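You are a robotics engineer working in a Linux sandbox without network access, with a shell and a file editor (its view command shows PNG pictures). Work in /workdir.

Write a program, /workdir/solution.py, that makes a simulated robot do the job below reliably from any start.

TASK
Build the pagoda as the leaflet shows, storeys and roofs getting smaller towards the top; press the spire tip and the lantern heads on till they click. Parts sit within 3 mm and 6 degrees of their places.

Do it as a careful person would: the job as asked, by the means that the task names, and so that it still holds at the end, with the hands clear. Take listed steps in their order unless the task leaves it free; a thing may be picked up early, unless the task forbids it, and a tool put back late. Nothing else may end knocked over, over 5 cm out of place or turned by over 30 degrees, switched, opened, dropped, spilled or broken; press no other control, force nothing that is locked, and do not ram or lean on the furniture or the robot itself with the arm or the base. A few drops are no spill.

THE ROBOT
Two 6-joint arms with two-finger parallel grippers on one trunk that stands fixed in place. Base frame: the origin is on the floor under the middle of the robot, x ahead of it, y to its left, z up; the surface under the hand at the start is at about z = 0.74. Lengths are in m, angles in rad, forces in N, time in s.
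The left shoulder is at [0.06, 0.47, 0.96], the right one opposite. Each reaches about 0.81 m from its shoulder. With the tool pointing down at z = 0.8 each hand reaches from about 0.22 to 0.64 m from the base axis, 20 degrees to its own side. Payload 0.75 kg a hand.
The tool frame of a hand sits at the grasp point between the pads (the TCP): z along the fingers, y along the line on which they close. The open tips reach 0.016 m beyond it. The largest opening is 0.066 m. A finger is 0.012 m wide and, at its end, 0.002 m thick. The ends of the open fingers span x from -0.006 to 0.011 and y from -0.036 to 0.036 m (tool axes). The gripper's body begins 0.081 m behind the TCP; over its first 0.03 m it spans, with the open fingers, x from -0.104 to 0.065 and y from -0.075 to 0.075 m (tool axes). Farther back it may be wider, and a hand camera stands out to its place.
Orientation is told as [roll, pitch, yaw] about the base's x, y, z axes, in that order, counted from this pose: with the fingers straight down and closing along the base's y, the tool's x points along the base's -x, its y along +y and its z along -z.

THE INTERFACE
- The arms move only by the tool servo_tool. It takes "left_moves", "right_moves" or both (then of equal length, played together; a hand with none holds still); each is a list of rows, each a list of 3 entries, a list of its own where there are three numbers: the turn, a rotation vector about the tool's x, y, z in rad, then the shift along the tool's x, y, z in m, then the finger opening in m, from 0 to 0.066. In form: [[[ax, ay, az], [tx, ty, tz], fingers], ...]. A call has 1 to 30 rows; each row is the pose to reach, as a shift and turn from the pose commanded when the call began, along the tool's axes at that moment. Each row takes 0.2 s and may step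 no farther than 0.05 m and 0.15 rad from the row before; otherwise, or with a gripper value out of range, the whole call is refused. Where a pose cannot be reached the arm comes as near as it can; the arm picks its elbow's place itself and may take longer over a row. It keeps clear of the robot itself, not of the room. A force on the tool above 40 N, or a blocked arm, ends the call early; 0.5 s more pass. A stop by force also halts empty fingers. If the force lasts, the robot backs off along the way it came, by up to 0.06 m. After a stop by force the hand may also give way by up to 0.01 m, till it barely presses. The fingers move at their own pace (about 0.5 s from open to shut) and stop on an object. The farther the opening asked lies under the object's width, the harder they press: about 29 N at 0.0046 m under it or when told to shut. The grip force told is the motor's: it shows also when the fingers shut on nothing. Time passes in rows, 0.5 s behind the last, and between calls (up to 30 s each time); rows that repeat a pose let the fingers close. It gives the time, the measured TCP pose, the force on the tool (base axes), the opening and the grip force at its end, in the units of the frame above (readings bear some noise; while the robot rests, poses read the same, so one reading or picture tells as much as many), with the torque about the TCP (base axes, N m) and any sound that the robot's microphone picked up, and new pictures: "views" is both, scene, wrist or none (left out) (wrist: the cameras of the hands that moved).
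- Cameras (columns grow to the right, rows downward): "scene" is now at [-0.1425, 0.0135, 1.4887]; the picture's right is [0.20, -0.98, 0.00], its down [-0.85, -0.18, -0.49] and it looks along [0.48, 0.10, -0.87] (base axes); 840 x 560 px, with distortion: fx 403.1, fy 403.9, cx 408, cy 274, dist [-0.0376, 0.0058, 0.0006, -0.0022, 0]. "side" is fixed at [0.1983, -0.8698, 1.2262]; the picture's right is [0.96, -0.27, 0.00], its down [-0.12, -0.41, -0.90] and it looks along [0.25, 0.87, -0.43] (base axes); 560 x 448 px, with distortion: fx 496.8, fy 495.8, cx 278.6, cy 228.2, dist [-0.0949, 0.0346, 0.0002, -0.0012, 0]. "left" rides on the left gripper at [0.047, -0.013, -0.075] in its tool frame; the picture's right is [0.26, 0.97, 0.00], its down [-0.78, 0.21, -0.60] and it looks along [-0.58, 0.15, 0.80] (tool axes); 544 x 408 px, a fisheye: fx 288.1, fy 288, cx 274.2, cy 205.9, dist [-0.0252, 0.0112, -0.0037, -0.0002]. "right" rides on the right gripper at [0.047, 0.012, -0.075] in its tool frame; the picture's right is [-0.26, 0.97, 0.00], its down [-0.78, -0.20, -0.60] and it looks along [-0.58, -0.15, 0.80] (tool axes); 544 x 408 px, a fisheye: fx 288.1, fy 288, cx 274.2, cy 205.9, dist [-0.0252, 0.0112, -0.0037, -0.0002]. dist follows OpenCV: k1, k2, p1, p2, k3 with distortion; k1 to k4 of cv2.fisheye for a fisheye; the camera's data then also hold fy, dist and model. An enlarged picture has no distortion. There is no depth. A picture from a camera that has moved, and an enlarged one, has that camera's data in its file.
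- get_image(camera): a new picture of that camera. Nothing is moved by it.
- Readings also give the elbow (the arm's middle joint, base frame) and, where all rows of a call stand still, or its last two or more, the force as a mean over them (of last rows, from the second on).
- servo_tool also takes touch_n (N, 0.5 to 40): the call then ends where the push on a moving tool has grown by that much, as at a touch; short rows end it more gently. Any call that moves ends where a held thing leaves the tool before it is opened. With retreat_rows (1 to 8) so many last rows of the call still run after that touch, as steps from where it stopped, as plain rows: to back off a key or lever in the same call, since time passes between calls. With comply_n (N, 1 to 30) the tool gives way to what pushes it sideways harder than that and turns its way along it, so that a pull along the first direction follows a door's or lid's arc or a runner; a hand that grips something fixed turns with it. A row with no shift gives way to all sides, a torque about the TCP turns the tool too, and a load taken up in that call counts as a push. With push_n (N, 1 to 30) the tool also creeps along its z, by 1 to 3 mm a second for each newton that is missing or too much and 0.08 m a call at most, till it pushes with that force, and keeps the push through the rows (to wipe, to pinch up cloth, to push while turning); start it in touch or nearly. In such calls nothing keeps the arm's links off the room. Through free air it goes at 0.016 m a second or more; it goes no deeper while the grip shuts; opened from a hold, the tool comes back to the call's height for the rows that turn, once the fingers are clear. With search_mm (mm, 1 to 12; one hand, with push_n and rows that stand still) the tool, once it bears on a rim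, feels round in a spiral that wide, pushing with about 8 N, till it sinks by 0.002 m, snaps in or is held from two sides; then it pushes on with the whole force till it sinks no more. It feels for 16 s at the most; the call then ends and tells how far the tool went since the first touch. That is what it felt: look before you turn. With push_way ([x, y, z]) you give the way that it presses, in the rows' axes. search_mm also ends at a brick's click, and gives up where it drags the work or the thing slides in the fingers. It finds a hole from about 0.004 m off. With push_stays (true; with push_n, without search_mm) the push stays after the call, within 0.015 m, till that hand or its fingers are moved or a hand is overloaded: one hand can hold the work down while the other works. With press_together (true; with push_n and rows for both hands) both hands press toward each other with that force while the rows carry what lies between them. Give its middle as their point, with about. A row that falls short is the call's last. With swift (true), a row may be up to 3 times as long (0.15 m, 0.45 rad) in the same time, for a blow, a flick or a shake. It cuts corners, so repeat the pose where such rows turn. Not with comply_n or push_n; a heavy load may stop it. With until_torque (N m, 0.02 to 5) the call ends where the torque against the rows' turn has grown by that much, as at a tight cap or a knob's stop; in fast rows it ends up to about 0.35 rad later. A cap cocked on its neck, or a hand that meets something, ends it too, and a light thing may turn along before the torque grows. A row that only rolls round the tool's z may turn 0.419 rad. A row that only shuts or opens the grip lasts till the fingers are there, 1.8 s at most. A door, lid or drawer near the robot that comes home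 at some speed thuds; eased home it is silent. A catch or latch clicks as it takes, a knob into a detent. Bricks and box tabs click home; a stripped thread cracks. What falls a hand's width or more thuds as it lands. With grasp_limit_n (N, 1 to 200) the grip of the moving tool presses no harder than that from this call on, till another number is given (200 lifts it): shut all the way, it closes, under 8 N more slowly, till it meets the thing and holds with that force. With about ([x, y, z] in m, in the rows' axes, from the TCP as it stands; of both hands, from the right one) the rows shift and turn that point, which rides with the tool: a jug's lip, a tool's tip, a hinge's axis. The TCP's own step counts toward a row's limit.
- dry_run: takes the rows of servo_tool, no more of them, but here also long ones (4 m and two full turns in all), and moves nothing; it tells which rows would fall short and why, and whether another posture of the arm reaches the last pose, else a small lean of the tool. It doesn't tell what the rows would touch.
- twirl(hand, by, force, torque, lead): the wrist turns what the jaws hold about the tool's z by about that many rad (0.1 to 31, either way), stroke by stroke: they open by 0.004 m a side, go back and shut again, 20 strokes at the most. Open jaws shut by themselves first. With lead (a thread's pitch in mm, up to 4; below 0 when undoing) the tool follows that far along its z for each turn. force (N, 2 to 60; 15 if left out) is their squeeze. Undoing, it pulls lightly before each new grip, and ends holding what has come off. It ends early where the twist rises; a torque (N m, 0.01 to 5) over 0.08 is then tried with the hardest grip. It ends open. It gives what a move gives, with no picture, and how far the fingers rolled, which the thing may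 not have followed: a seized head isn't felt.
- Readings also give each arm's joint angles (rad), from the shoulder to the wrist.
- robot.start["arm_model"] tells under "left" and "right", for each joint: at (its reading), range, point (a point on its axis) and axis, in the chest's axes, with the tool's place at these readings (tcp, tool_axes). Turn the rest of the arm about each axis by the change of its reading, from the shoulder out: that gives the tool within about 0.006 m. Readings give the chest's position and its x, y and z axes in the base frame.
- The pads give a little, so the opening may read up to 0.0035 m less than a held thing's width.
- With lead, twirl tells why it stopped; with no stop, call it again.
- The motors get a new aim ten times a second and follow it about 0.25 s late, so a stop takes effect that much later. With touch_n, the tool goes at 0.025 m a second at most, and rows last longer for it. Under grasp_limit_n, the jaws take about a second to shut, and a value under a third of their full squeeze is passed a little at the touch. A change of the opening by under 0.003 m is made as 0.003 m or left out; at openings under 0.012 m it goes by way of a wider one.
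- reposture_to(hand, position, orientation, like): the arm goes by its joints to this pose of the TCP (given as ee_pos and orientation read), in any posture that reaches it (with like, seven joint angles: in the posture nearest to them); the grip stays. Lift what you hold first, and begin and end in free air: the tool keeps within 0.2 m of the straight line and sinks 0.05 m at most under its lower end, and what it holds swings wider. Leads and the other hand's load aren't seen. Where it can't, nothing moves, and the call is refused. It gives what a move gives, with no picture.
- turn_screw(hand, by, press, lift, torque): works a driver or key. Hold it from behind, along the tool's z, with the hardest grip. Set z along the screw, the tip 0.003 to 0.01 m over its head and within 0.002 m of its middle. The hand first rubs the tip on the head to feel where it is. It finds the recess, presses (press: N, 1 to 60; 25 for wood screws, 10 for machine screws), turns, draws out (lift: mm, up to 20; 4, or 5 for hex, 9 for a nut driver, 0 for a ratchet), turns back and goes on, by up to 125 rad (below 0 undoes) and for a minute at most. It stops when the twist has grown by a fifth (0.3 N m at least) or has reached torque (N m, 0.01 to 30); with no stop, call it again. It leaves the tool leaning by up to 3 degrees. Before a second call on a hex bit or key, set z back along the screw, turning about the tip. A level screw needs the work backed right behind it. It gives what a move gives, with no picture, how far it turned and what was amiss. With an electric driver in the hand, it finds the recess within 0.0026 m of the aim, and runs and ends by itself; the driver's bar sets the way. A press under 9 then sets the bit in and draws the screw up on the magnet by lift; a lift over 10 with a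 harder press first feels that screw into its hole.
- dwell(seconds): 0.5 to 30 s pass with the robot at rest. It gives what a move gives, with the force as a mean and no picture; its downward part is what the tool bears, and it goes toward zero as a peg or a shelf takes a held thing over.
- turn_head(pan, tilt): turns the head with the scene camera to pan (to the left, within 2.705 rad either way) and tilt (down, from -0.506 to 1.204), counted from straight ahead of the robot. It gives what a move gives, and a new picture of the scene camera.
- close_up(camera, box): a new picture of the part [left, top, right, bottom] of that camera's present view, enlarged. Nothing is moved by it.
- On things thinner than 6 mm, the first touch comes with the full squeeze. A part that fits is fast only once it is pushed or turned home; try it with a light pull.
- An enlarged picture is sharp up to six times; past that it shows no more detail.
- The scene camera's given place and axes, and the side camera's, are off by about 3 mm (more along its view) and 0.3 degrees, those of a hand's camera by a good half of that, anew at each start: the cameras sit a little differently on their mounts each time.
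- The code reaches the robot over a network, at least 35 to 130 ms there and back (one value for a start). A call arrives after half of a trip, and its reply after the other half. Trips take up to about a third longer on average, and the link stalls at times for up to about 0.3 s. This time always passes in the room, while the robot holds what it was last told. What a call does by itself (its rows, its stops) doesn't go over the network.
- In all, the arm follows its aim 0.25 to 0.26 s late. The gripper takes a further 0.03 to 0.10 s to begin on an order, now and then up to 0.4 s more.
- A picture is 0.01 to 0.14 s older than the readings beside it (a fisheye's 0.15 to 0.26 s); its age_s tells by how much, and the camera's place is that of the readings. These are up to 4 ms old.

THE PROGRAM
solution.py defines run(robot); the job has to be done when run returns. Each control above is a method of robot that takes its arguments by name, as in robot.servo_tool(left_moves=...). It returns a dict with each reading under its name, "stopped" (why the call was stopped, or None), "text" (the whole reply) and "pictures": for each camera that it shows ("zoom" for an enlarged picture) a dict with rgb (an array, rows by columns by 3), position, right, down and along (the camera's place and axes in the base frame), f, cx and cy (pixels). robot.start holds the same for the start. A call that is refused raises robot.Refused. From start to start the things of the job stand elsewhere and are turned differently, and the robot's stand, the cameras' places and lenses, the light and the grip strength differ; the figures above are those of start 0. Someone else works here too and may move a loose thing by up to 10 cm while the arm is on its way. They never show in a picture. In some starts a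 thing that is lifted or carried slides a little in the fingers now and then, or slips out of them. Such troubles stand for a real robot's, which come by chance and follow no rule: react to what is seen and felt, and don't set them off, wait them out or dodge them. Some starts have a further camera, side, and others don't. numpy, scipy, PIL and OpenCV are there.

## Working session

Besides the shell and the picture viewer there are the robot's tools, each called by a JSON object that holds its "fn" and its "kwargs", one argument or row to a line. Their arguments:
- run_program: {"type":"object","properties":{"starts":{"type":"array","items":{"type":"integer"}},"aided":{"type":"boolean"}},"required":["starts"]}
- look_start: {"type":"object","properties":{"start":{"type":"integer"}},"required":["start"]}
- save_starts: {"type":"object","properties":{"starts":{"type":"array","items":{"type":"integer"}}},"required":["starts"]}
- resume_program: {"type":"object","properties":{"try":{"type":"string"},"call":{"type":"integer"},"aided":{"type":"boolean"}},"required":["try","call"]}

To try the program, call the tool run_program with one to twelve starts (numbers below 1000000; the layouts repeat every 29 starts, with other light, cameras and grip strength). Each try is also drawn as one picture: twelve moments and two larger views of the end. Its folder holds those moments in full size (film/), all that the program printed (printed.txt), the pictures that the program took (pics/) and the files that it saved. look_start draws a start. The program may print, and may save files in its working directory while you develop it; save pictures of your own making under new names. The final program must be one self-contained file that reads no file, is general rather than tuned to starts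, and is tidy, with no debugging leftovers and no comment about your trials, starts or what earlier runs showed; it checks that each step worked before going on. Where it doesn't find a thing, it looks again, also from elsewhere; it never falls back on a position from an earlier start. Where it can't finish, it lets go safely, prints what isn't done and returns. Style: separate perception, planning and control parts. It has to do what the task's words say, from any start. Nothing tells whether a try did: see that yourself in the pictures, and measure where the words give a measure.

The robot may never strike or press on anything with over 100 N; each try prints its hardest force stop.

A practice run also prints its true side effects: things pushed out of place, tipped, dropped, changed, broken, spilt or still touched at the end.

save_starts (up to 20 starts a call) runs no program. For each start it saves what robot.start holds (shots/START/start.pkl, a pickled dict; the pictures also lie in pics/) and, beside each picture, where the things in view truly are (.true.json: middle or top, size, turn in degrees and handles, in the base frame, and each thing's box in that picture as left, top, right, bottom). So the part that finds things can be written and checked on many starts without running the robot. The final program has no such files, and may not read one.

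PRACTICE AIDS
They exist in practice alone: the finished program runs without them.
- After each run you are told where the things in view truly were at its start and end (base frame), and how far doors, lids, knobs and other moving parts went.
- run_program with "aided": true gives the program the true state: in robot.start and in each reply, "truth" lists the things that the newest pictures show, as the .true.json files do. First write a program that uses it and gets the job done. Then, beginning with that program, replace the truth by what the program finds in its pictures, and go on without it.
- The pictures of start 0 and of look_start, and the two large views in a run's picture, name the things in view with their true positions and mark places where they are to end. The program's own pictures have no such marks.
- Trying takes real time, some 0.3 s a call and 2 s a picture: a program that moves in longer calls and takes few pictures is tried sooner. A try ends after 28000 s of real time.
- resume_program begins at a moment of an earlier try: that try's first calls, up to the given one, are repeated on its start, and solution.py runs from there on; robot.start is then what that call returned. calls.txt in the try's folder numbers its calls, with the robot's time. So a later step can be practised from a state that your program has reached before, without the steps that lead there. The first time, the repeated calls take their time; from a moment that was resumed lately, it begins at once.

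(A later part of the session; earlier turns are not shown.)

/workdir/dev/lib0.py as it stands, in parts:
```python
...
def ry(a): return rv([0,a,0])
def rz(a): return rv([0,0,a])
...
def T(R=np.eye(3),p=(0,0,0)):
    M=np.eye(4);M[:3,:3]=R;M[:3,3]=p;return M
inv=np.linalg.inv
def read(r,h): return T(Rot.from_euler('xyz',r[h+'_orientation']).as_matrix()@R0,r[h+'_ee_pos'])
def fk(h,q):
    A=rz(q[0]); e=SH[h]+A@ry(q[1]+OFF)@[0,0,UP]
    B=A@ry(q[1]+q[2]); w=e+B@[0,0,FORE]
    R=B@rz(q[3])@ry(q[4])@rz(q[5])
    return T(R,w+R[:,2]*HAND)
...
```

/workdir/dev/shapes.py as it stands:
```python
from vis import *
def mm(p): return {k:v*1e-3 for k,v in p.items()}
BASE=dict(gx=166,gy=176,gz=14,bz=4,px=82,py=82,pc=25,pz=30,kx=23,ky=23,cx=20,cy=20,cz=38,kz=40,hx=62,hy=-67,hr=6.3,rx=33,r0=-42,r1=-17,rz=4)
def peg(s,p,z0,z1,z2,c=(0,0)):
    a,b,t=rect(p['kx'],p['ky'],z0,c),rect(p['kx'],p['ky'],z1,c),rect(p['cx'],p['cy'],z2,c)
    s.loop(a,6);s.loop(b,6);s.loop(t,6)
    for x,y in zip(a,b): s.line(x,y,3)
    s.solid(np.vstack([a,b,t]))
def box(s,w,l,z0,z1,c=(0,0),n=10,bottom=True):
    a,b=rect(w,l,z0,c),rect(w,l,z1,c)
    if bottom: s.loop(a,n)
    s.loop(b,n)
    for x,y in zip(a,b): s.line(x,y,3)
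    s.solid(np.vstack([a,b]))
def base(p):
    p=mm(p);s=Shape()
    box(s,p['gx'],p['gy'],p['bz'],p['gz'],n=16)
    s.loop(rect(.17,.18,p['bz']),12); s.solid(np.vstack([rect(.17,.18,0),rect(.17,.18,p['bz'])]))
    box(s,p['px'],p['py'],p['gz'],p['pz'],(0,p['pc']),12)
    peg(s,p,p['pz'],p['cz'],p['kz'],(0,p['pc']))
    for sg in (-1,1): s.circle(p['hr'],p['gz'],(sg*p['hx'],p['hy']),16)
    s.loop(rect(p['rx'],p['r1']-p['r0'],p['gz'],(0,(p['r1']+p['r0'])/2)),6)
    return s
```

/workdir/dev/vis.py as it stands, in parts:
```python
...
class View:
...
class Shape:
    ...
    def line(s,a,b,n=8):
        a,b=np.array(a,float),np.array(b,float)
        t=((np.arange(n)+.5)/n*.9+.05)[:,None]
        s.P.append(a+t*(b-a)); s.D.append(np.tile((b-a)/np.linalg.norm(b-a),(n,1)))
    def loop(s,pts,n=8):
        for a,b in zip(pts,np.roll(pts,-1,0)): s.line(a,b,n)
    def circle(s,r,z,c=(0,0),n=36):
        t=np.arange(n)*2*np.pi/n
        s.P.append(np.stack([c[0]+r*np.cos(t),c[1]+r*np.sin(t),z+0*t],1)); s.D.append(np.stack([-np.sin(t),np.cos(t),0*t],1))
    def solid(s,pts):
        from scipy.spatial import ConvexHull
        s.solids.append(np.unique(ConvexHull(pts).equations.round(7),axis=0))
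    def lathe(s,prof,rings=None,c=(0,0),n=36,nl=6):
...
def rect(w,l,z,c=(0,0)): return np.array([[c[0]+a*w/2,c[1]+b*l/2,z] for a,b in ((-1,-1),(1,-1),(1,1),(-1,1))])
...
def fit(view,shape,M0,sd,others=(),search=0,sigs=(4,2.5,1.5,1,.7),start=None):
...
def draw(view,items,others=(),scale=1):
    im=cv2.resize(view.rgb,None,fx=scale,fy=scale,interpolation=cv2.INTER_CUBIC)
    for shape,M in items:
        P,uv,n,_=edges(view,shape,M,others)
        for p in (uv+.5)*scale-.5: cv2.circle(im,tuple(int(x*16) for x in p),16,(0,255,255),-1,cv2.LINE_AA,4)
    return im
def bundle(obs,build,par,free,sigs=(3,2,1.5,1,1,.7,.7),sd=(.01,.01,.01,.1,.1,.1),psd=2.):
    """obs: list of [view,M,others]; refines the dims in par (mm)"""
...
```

{"fn": "run_program", "kwargs": {
  "starts": [2],
  "aided": true
}}

```text
start 2: the program ran to its end; ended at 165 s after 119 calls; force stops 0; side effects: none; picture: runs/009_start2/film.png
truly, at the start (base frame, m): pagoda base middle [0.417, 0.104, 0.76], turned -88.0 degrees; stone stairs middle [0.4, -0.108, 0.761], turned 5.0 degrees; first storey middle [0.55, -0.22, 0.758], turned -90.0 degrees; first roof middle [0.555, 0.327, 0.762], turned -99.0 degrees; second storey middle [0.475, -0.05, 0.758], turned -90.0 degrees; second roof middle [0.407, 0.286, 0.762], turned 95.0 degrees; third storey middle [0.509, -0.132, 0.758], turned 72.0 degrees; third roof middle [0.592, 0.471, 0.762], turned -157.0 degrees; fourth storey middle [0.55, -0.05, 0.758], turned -90.0 degrees; fourth roof middle [0.343, 0.458, 0.762], turned -90.0 degrees; fifth storey middle [0.689, -0.179, 0.752], turned 113.0 degrees; fifth roof middle [0.436, 0.497, 0.765], turned 90.0 degrees; spire middle [0.475, -0.225, 0.777], turned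 -90.0 degrees; spire ring middle [0.351, -0.1, 0.752], turned 120.0 degrees; spire ring middle [0.407, -0.049, 0.752], turned 92.0 degrees; spire ring middle [0.374, -0.298, 0.746], turned -72.0 degrees
truly, at the end (base frame, m): pagoda base middle [0.417, 0.104, 0.76], turned -88.0 degrees; stone stairs middle [0.4, -0.108, 0.761], turned 5.0 degrees; first storey middle [0.55, -0.22, 0.758], turned -90.0 degrees; first roof middle [0.555, 0.327, 0.762], turned -99.0 degrees; second storey middle [0.475, -0.05, 0.758], turned -90.0 degrees; second roof middle [0.407, 0.286, 0.762], turned 95.0 degrees; third storey middle [0.509, -0.132, 0.758], turned 72.0 degrees; third roof middle [0.592, 0.471, 0.762], turned -157.0 degrees; fourth storey middle [0.55, -0.05, 0.758], turned -90.0 degrees; fourth roof middle [0.343, 0.458, 0.762], turned -90.0 degrees; fifth storey middle [0.689, -0.179, 0.752], turned 113.0 degrees; fifth roof middle [0.436, 0.497, 0.765], turned 90.0 degrees; spire middle [0.475, -0.225, 0.777], turned -90.0 degrees; spire ring middle [0.351, -0.1, 0.752], turned 120.0 degrees; spire ring middle [0.407, -0.049, 0.752], turned 92.0 degrees; spire ring middle [0.374, -0.298, 0.746], turned -72.0 degrees
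```

```bash
cd /workdir/dev; cat > a5.py <<'E'
from shapes import *
np.set_printoptions(precision=1,suppress=True,linewidth=170)
BASE.update(px=84,py=84,kx=23.7,ky=23.7,hy=-68,hr=6.2,r0=-43,r1=-18,cx=21,cy=21)
sh=base(BASE)
t,rec=pickle.load(open('../runs/009_start2/rec.pkl','rb'))
B=T(rz(np.radians(t['yaw'])),t['centre'][:2]+[.74]); rows=[]
for tag,q,r in rec:
    j=np.array(r['left_joint angles'])[[0,1,3,4,5,6]]*[-1,1,1,-1,1,-1]
    Tr=read(r,'left'); Tt=None
    if r['pictures'].get('left') is not None:
        v=View(r['pictures']['left'])
        M,H,ql=fit(v,sh,B,[.005,.005,.005,.08,.08,.08],search=30,sigs=(8,6,4,2.5,1.5,1,.7))
        Tt=B@inv(M)@Tr
    rows.append((tag,q,j,Tr,Tt))
for g in 'abcd':
    R=[x for x in rows if x[0]==g]
    print(g,'meas-cmd mrad mean',np.mean([x[2]-x[1] for x in R],0)*1e3,'sd',np.std([x[2]-x[1] for x in R],0)*1e3,'tcp sd',np.std([(x[3]-fk('left',x[1]))[:3,3] for x in R],0)*1e4)
    if g!='b': print('   true-read sd (0.1mm)',np.std([(x[4]-x[3])[:3,3] for x in R if x[4] is not None],0)*1e4,'true-fk(j)',np.std([(x[4]-fk('left',x[2]))[:3,3] for x in R if x[4] is not None],0)*1e4)
q0=rows[0][1]
for x in rows[1:11]+rows[21:31]: print(x[0],(x[1]-q0)[3:5]*1e3,(x[2]-q0)*1e3)
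for x in rows[61:82]: print((x[1]-q0)*1e3,(x[2]-x[1])*1e3,(x[3]-fk('left',q0))[:3,3]*1e3,(x[4]-x[3])[:3,3]*1e3)
E
python3 a5.py
```

```text
a meas-cmd mrad mean [-1.2 11.9  5.4  0.8  3.8  1.6] sd [0.  1.  1.1 2.5 4.9 1. ] tcp sd [8.2 7.9 6.6]
   true-read sd (0.1mm) [1.2 1.  1.2] true-fk(j) [2.  1.4 3.2]
b meas-cmd mrad mean [-1.2 14.   5.9  1.   3.3  5.2] sd [0.  1.1 0.  1.7 3.2 3.8] tcp sd [5.2 5.5 5.5]
c meas-cmd mrad mean [4.1 9.3 2.9 2.5 2.5 5.3] sd [2.4 4.2 5.4 2.7 4.1 4.4] tcp sd [11.3  8.5 12.2]
   true-read sd (0.1mm) [1.3 1.7 1.2] true-fk(j) [2.5 3.6 3.3]
d meas-cmd mrad mean [ 3.9 16.   0.3  0.   3.6  7.1] sd [1.5 9.8 5.1 0.  2.6 1.5] tcp sd [15.5 16.7 57.4]
   true-read sd (0.1mm) [1.4 1.5 2. ] true-fk(j) [2.9 2.3 3.8]
a [0.2 9. ] [-1.2 10.8  2.9  3.   7.8  2. ]
a [-7.1  9. ] [-1.2 10.8  2.9 -3.   9.8 -0. ]
a [-3.8 -1.5] [-1.2 10.8  2.9 -3.   7.8 -0. ]
a [ 6.6 -1.8] [-1.2 10.8  5.9  5.   2.8 -0. ]
a [ 1.  -9.4] [-1.2 10.8  5.9 -0.  -4.2  2. ]
a [5.1 0.8] [-1.2 10.8  5.9  3.   0.8  2. ]
a [-3.4  5.8] [-1.2 10.8  5.9  2.  11.8  2. ]
a [-3.9 -0.9] [-1.2 10.8  5.9 -3.   5.8  2. ]
a [-7.3 -1.9] [-1.2 10.8  5.9 -3.   5.8  2. ]
a [-5.9 -4.8] [-1.2 12.8  5.9 -3.   5.8 -0. ]
b [2.8 7.1] [-1.2 12.8  5.9  3.   4.8 10. ]
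b [ 1.9 -4.8] [-1.2 12.8  5.9  3.  -2.2  5. ]
b [6.8 0.2] [-1.2 12.8  5.9  9.   4.8  9. ]
b [0.2 5.1] [-1.2 12.8  5.9 -0.   9.8  5. ]
b [-7.   6.4] [-1.2 12.8  5.9 -5.  14.8  5. ]
b [3.7 5.7] [-1.2 12.8  5.9  7.   7.8 -3. ]
b [-6.2  6. ] [-1.2 13.8  5.9 -5.   4.8  7. ]
b [-6.2 -8.4] [-1.2 13.8  5.9 -5.  -1.2  2. ]
b [7.1 7.2] [-1.2 13.8  5.9  9.  12.8  3. ]
b [ 7.5 -0.6] [-1.2 13.8  5.9  9.   0.8 -0. ]
[  0.  -31.5 -20.6  -0.   52.1   0. ] [ 8.8 33.3 12.5  0.   4.6 12. ] [-3.3  9.3 -0.1] [-1.5 -3.6  0.2]
[0. 0. 0. 0. 0. 0.] [ 6.8  8.8  0.9 -0.   2.8 10. ] [ 0.5  4.  -4.8] [-1.6 -3.5 -0.2]
[ 0.   3.3  1.8 -0.  -5.1  0. ] [ 6.8 12.5 -0.9  0.   3.9 10. ] [ 0.4  4.2 -7.6] [-1.7 -3.2 -0.4]
[  0.    6.7   3.6  -0.  -10.2   0. ] [ 6.8 13.1 -2.7  0.   6.  10. ] [ 0.6  3.7 -9.7] [-1.8 -3.3 -0.5]
[  0.   10.    5.3  -0.  -15.3   0. ] [ 6.8 12.7 -4.4  0.   9.1 10. ] [  0.6   3.8 -11.1] [-1.7 -3.2 -0.6]
[  0.   13.4   7.   -0.  -20.4   0. ] [ 6.8 13.3 -6.1  0.   9.2 10. ] [  1.1   3.4 -12.8] [-1.7 -3.4 -0.6]
[  0.   16.8   8.6  -0.  -25.4   0. ] [ 6.8 12.9 -7.7  0.   9.2 10. ] [  1.4   2.9 -14.4] [-1.9 -3.5 -0.5]
[  0.  -32.  -20.9  -0.   52.9   0. ] [ 3.8 44.8  7.8  0.  -1.2  9. ] [-3.6  6.7 -3. ] [-1.8 -3.7 -0.1]
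[ 0.  -0.5 -0.3 -0.   0.8  0. ] [ 3.8 16.3 -5.8 -0.   4.   7. ] [ 1.   1.7 -6. ] [-1.5 -3.3 -0.4]
[ 0.   2.8  1.5 -0.  -4.4  0. ] [ 3.8 17.  -7.7  0.   5.1  7. ] [ 1.   1.7 -7.4] [-1.7 -3.5 -0. ]
[ 0.   6.2  3.3 -0.  -9.5  0. ] [ 3.8 13.6 -7.4  0.   7.2  7. ] [ 0.7  2.  -8.7] [-1.6 -3.5 -0.3]
[  0.    9.5   5.   -0.  -14.6   0. ] [ 3.8 15.2 -2.2  0.   5.3  7. ] [ -0.4   3.1 -12.8] [-1.6 -3.2 -0.3]
[  0.   12.9   6.7  -0.  -19.6   0. ] [ 3.8 13.9 -2.8 -0.   6.4  7. ] [ -0.3   3.  -13.3] [-1.7 -3.6 -0.3]
[  0.   16.3   8.4   0.  -24.7   0. ] [ 3.8 11.4 -2.5 -0.   4.5  7. ] [  0.1   2.5 -14.8] [-1.8 -3.6 -0.3]
[  0.  -32.4 -21.3  -0.   53.7   0. ] [ 3.8 43.2  4.2 -0.   3.   7. ] [-3.8  6.  -1.6] [-1.5 -3.3 -0. ]
[ 0.  -1.  -0.6 -0.   1.5  0. ] [ 3.8 14.8 -5.6 -0.   3.2  7. ] [ 0.7  1.5 -5.3] [-1.5 -3.3 -0.5]
[ 0.   2.3  1.3 -0.  -3.6  0. ] [ 3.8 15.4 -5.4  0.   6.4  7. ] [-0.   2.  -7.3] [-1.8 -3.6 -0.1]
[ 0.   5.6  3.1 -0.  -8.7  0. ] [ 3.8 14.1 -2.2  0.   4.5  7. ] [-0.2  2.2 -8.9] [-1.7 -3.2 -0.4]
[  0.    9.    4.8  -0.  -13.8   0. ] [ 3.8 13.8 -3.9  0.   4.6  7. ] [ -0.2   2.2 -11.3] [-2.  -3.2 -0.4]
[  0.   12.4   6.5  -0.  -18.9   0. ] [ 3.8 14.4 -0.6 -0.   3.6  7. ] [ -0.8   2.8 -14. ] [-1.8 -3.2 -0.4]
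[  0.   15.8   8.1  -0.  -23.9  -0. ] [ 3.8 13.9 -2.2 -0.   3.7  7. ] [ -0.2   2.3 -15.6] [-1.8 -3.3 -0.2]
```

```bash
cd /workdir
cd dev; cat >> shapes.py <<'E'
STOREY=dict(w=46,h=24,hole=25,a0=.20,a1=.42,wz0=5,wz1=19,g0=.25,g1=.37,gz0=8,gz1=16,d=.11,dz0=2,dz1=19)
def storey(p):
    f=p;p=mm(p);s=Shape();w,h,k=p['w'],p['h'],p['hole']
    a,b=rect(w,w,0),rect(w,w,h); s.loop(a,10);s.loop(b,10);s.loop(rect(k,k,h),7)
    for x,y in zip(a,b): s.line(x,y,4)
    for i in range(4):
        R=rz(i*np.pi/2)
        s.solid(np.vstack([rect(w,(w-k)/2,z,(0,(w+k)/4)) for z in (0,h)])@R.T)
        for x0,x1,z0,z1 in ((f['a0']*.046,f['a1']*.046,p['wz0'],p['wz1']),(-f['a1']*.046,-f['a0']*.046,p['wz0'],p['wz1'])):
            x0*=w/.046;x1*=w/.046
            s.loop(np.array([[x0,-w/2,z0],[x1,-w/2,z0],[x1,-w/2,z1],[x0,-w/2,z1]])@R.T,3)
    return s
RING=dict(r=11.2,h=12,ri=4.3,rb=11.5,b0=4.8,b1=7.2)
def ring(p):
    p=mm(p);s=Shape()
    s.lathe([(p['r'],0),(p['r'],p['h'])],nl=5); s.circle(p['ri'],p['h'],n=24)
    s.circle(p['rb'],p['b0']);s.circle(p['rb'],p['b1'])
    return s
POST=dict(r=5.6,h=28,rp=3.4,hp=34,rt=2.4,ht=36)
def post(p):
    p=mm(p);s=Shape()
    s.lathe([(p['r'],0),(p['r'],p['h'])],nl=12); s.lathe([(p['rp'],p['h']),(p['rp'],p['hp']),(p['rt'],p['ht'])],rings=(0,2),nl=3)
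    return s
HEAD=dict(r=10,b0=4.5,b1=9.5,rb=10.2,re=12,e0=12,e1=13,rk=3,k0=18,rt=2,ht=22)
def head(p):
    p=mm(p);s=Shape()
    s.lathe([(p['r'],0),(p['r'],p['e0'])],rings=(0,),nl=4); s.circle(p['rb'],p['b0']);s.circle(p['rb'],p['b1'])
    s.lathe([(p['re'],p['e0']),(p['re'],p['e1']),(p['rk'],p['k0']),(p['rt'],p['ht'])],nl=3)
    return s
TIP=dict(r=9,h=14,r1=4,h1=20,r2=.6,h2=26,ri=4)
def tip(p):
    p=mm(p);s=Shape()
    s.lathe([(p['r'],0),(p['r'],p['h']),(p['r1'],p['h1']),(p['r2'],p['h2'])],rings=(0,1),nl=7); s.circle(p['ri'],0,n=24)
    return s
SPIRE=dict(r=3.9,h=60,rt=2.6,ht=62,rh=10,hh=14,ri=4.8)
def spire(p):
    p=mm(p);s=Shape()
    s.lathe([(p['r'],0),(p['r'],p['h']),(p['rt'],p['ht'])],rings=(2,),nl=14)
    s.lathe([(p['rh'],0),(p['rh'],p['hh'])],nl=4); s.circle(p['ri'],p['hh'],n=24)
    return s
E
cat > a6.py <<'E'
from shapes import *
np.set_printoptions(precision=3,suppress=True,linewidth=170)
rec=pickle.load(open('../runs/007_start15/rec.pkl','rb'))
n,c,r,z=rec[5]; print({k:v for k,v in z.items() if k!='rgb'},r['pictures']['right']['along'])
cfg={'storey':(storey,STOREY,T(rz(np.radians(-103)),[.294,-.112,.74]),'w'),'head':(head,HEAD,T(p=[.39,-.095,.74]),'re'),'ring':(ring,RING,T(p=[.506,-.101,.74]),'h'),'post':(post,POST,T(p=[.368,-.019,.746]),'r'),
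'tip':(tip,TIP,T(rz(.42)@ry(np.pi/2),[.407,.008,.755])@T(p=[0,0,-.01]),'r'),'spire':(spire,SPIRE,T(p=[.48,-.022,.746]),'ht')}
rows=[];out={}
for name,(b,par,M0,fix) in cfg.items():
    obs=[]
    for n,c,r,z in rec:
        if n==name:
            v=View(z); M,H,q=fit(v,b(par),M0,[.004,.004,.004,.06,.06,.06] if name!='tip' else [.004,.004,.004,.3,.1,.1],search=100,sigs=(16,12,8,6,4,3))
            obs.append([v,M,()])
    par=bundle(obs,b,par,[k for k in par if k!=fix and not (name=='storey' and k[0] in 'gd')],sigs=(8,8,6,6,4,4,3,2,1.5,1,1,1),psd=3)
    out[name]=(par,[(o[0].pose,o[1]) for o in obs])
    rows.append([draw(o[0],[(b(par),o[1])]) for o in obs[1:3]])
pickle.dump(out,open('a6.pkl','wb'))
cv2.imwrite('../pics/m.png',np.vstack([np.hstack(rows[i]+rows[i+1]) for i in (0,2,4)])[:,:,::-1])
E
python3 a6.py
```

```text
{'position': array([ 0.312, -0.165,  0.847]), 'right': array([-0.581,  0.8  ,  0.151]), 'down': array([0.354, 0.081, 0.932]), 'along': array([ 0.733,  0.594, -0.33 ]), 'f': 1226.4, 'cx': 307.8, 'cy': 813.0, 'age_s': 0.206} [ 0.732  0.595 -0.332]
{'h': '20.37~0.05', 'hole': '24.72~0.02', 'a0': '0.19~0.00', 'a1': '0.43~0.00', 'wz0': '0.03~0.05', 'wz1': '15.84~0.05'} [0.85 0.36]Traceback (most recent call last):
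  File "/workdir/dev/a6.py", line 14, in <module>
    par=bundle(obs,b,par,[k for k in par if k!=fix and not (name=='storey' and k[0] in 'gd')],sigs=(8,8,6,6,4,4,3,2,1.5,1,1,1),psd=3)
  File "/workdir/dev/vis.py", line 154, in bundle
    Q=np.stack([((view.px(move(C,x.sample(eye)[0][idx]))-uv)*n).sum(1)/.02 for x in shd],1)
                                 ~~~~~~~~~~~~~~~~^^^^^
IndexError: index 236 is out of bounds for axis 0 with size 236
```

View /workdir/pics/m.png

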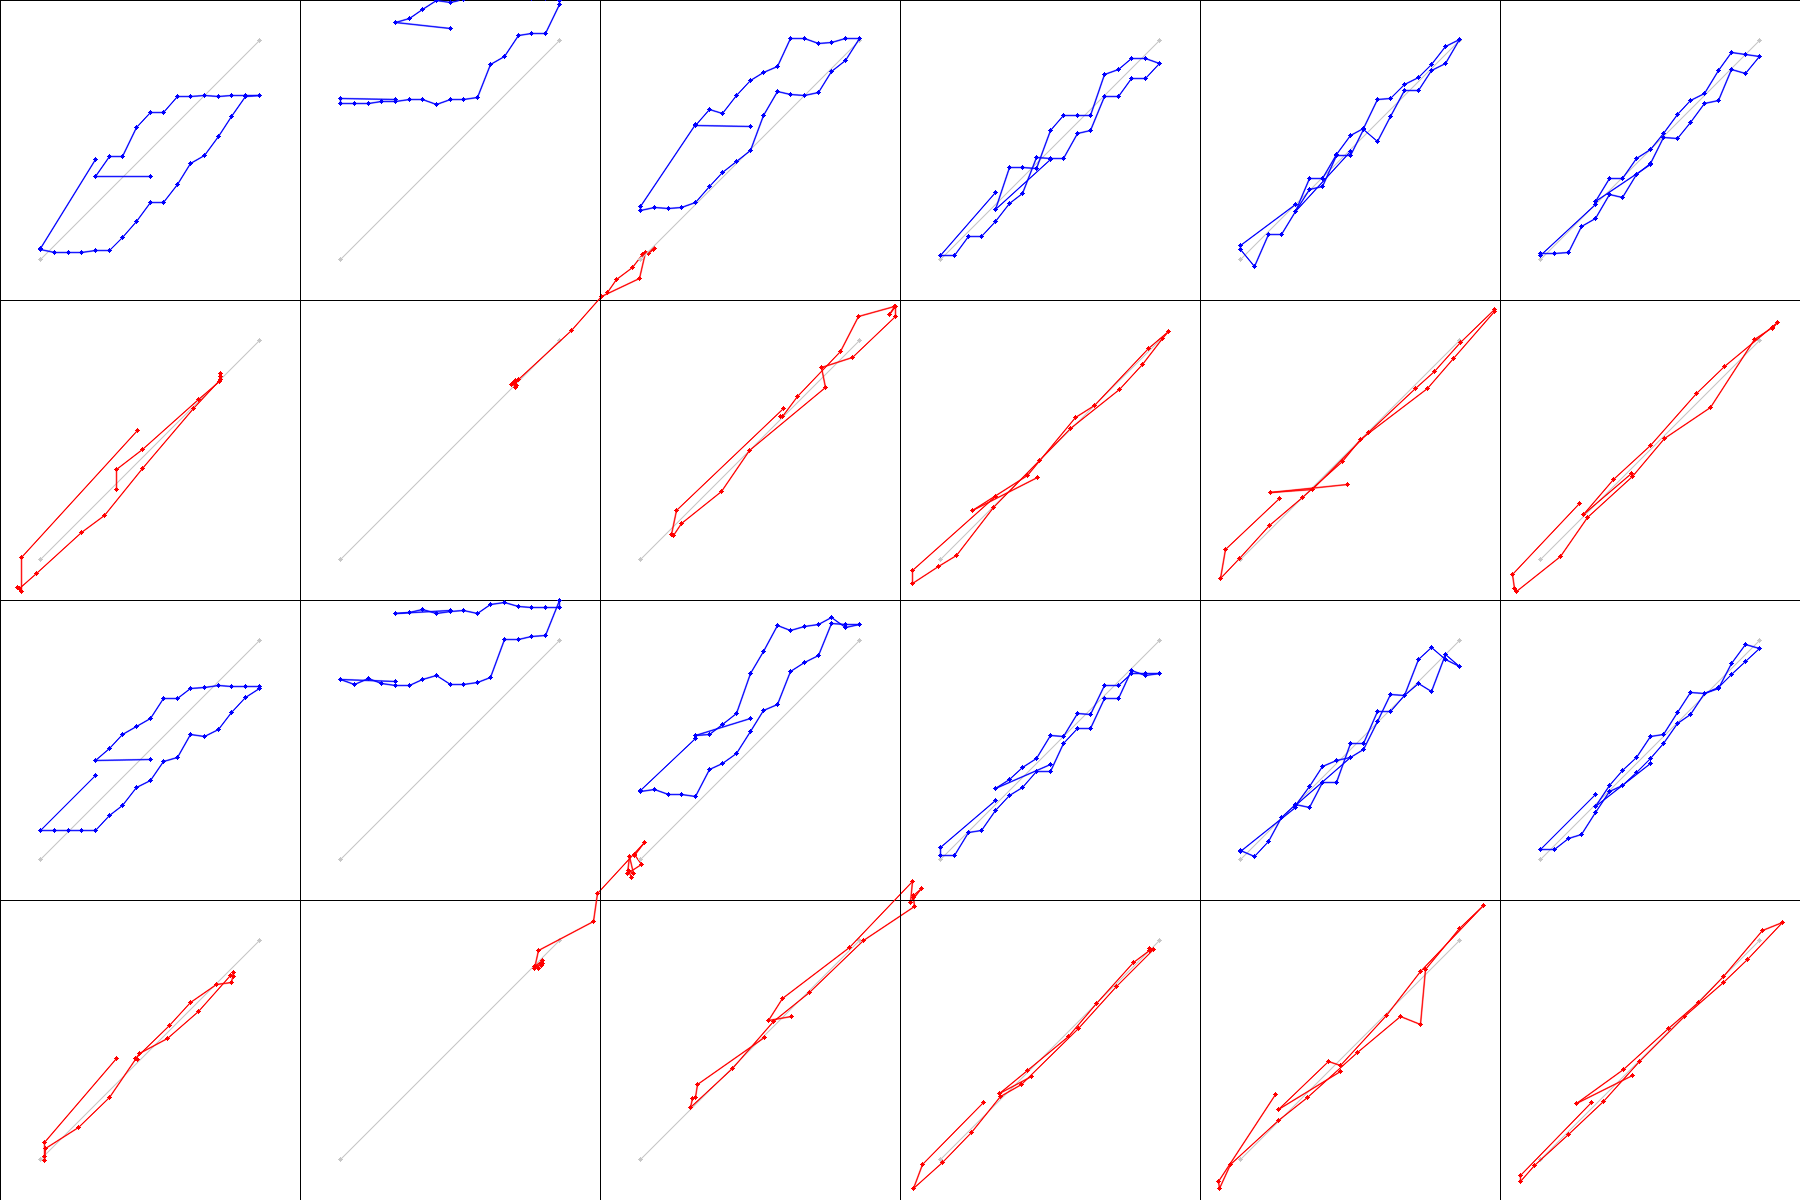

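```bash
cd /workdir && ls . dev runs && cat dev/lib0.py
```

```text
.:
dev
pics
runs
shots
solution.py
start0

dev:
a1.pkl
a1.py
a2.py
a3.py
a4.py
a4_0.pkl
a4_1.pkl
a5.py
a6.py
e1.py
e2.py
e3.py
e4.py
e5.py
lib0.py
shapes.py
vis.py

runs:
003_start1
004_start0
005_start15
006_start10
006_start2
007_start15
008_start17
008_start2
009_start2
import numpy as np, cv2, pickle, time
from scipy.spatial.transform import Rotation as Rot
R0=np.diag([-1.,1.,-1.])
SH={'left':np.array([.06,.47,.96]),'right':np.array([.06,-.47,.96])}
UP,FORE,HAND,OFF=0.30594,0.3,0.1997,0.1974
def rv(v): return Rot.from_rotvec(v).as_matrix()
def rx(a): return rv([a,0,0])
def ry(a): return rv([0,a,0])
def rz(a): return rv([0,0,a])
def log(R): return Rot.from_matrix(R).as_rotvec()
def T(R=np.eye(3),p=(0,0,0)):
    M=np.eye(4);M[:3,:3]=R;M[:3,3]=p;return M
inv=np.linalg.inv
def read(r,h): return T(Rot.from_euler('xyz',r[h+'_orientation']).as_matrix()@R0,r[h+'_ee_pos'])
def fk(h,q):
    A=rz(q[0]); e=SH[h]+A@ry(q[1]+OFF)@[0,0,UP]
    B=A@ry(q[1]+q[2]); w=e+B@[0,0,FORE]
    R=B@rz(q[3])@ry(q[4])@rz(q[5])
    return T(R,w+R[:,2]*HAND)
def ik(h,M):
    w=M[:3,3]-M[:3,2]*HAND-SH[h]
    q0=np.arctan2(w[1],w[0]); d=np.linalg.norm(w)
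    c=(d*d-UP*UP-FORE*FORE)/(2*UP*FORE)
    if abs(c)>1: return None
    bend=np.arccos(c)
    a=np.arctan2(np.hypot(w[0],w[1]),w[2])-np.arctan2(FORE*np.sin(bend),UP+FORE*np.cos(bend))
    q1=a-OFF;q2=bend+OFF
    W=(rz(q0)@ry(q1+q2)).T@M[:3,:3]
    q3,q4,q5=Rot.from_matrix(W).as_euler('ZYZ')
    return np.array([q0,q1,q2,q3,q4,q5])
def down(p,yaw=0,tilt=0): return T(rz(yaw)@ry(-tilt)@R0,p)
def interp(A,B,s): return T(A[:3,:3]@rv(s*log(A[:3,:3].T@B[:3,:3])),A[:3,3]+s*(B[:3,3]-A[:3,3]))
class Bot:
    def __init__(s,robot):
        s.robot=robot;s.r=robot.start
        s.cmd={h:read(s.r,h) for h in SH}; s.grip={h:0.066 for h in SH}; s.log=[]
    def pose(s,h): return read(s.r,h)
    def play(s,paths,grip=None,views='none',**kw):
        n=max(len(p) for p in paths.values())
        for h in paths:
            if grip is not None: s.grip[h]=grip
        for i in range(0,n,30):
            a={}
            for h,p in paths.items():
                p=(p+[p[-1]]*n)[i:min(n,i+30)]
                C=inv(s.cmd[h])
                a[h+'_moves']=[[log((C@M)[:3,:3]).tolist(),(C@M)[:3,3].tolist(),s.grip[h]] for M in p]
                s.cmd[h]=p[-1]
            s.r=s.robot.servo_tool(views=views if i+30>=n else 'none',**a,**kw)
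            if s.r['stopped']: print('stopped',s.r['stopped']);break
        return s.r
    def line(s,h,B,step=0.03,ang=0.1,A=None):
        A=s.cmd[h] if A is None else A
        n=int(max(1,np.ceil(np.linalg.norm(B[:3,3]-A[:3,3])/step),np.ceil(np.linalg.norm(log(A[:3,:3].T@B[:3,:3]))/ang)))
        return [interp(A,B,(i+1)/n) for i in range(n)]
    def jpath(s,h,B):
        qa,qb=ik(h,s.cmd[h]),ik(h,B)
        for n in range(1,200):
            P=[fk(h,qa+(qb-qa)*i/n) for i in range(n+1)]
            if all(np.linalg.norm(a[:3,3]-b[:3,3])<.04 and np.linalg.norm(log(a[:3,:3].T@b[:3,:3]))<.13 for a,b in zip(P,P[1:])): return P[1:]
    def zoom(s,cam,box):
        return s.robot.close_up(camera=cam,box=[int(round(b)) for b in box])['pictures']['zoom']
def proj(p,X):
    d=np.atleast_2d(X)-p['position']
    x,y,z=d@p['right'],d@p['down'],d@p['along']
    if p.get('model')=='fisheye':
        r=np.hypot(x,y)+1e-12;t=np.arctan2(r,z);k=p['dist'];t2=t*t
        g=t*(1+t2*(k[0]+t2*(k[1]+t2*(k[2]+t2*k[3]))))/r
        a,b=x*g,y*g
    else:
        a,b=x/z,y/z
        if 'dist' in p:
            k=p['dist'];r2=a*a+b*b;g=1+r2*(k[0]+r2*(k[1]+r2*k[4]))
            a,b=a*g+2*k[2]*a*b+k[3]*(r2+2*a*a),b*g+k[2]*(r2+2*b*b)+2*k[3]*a*b
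    return np.stack([p['cx']+p['f']*a,p['cy']+p.get('fy',p['f'])*b],-1)
PARK={'left':down([.10,.78,1.10],1.45),'right':down([.10,-.78,1.10],-1.45)}
```

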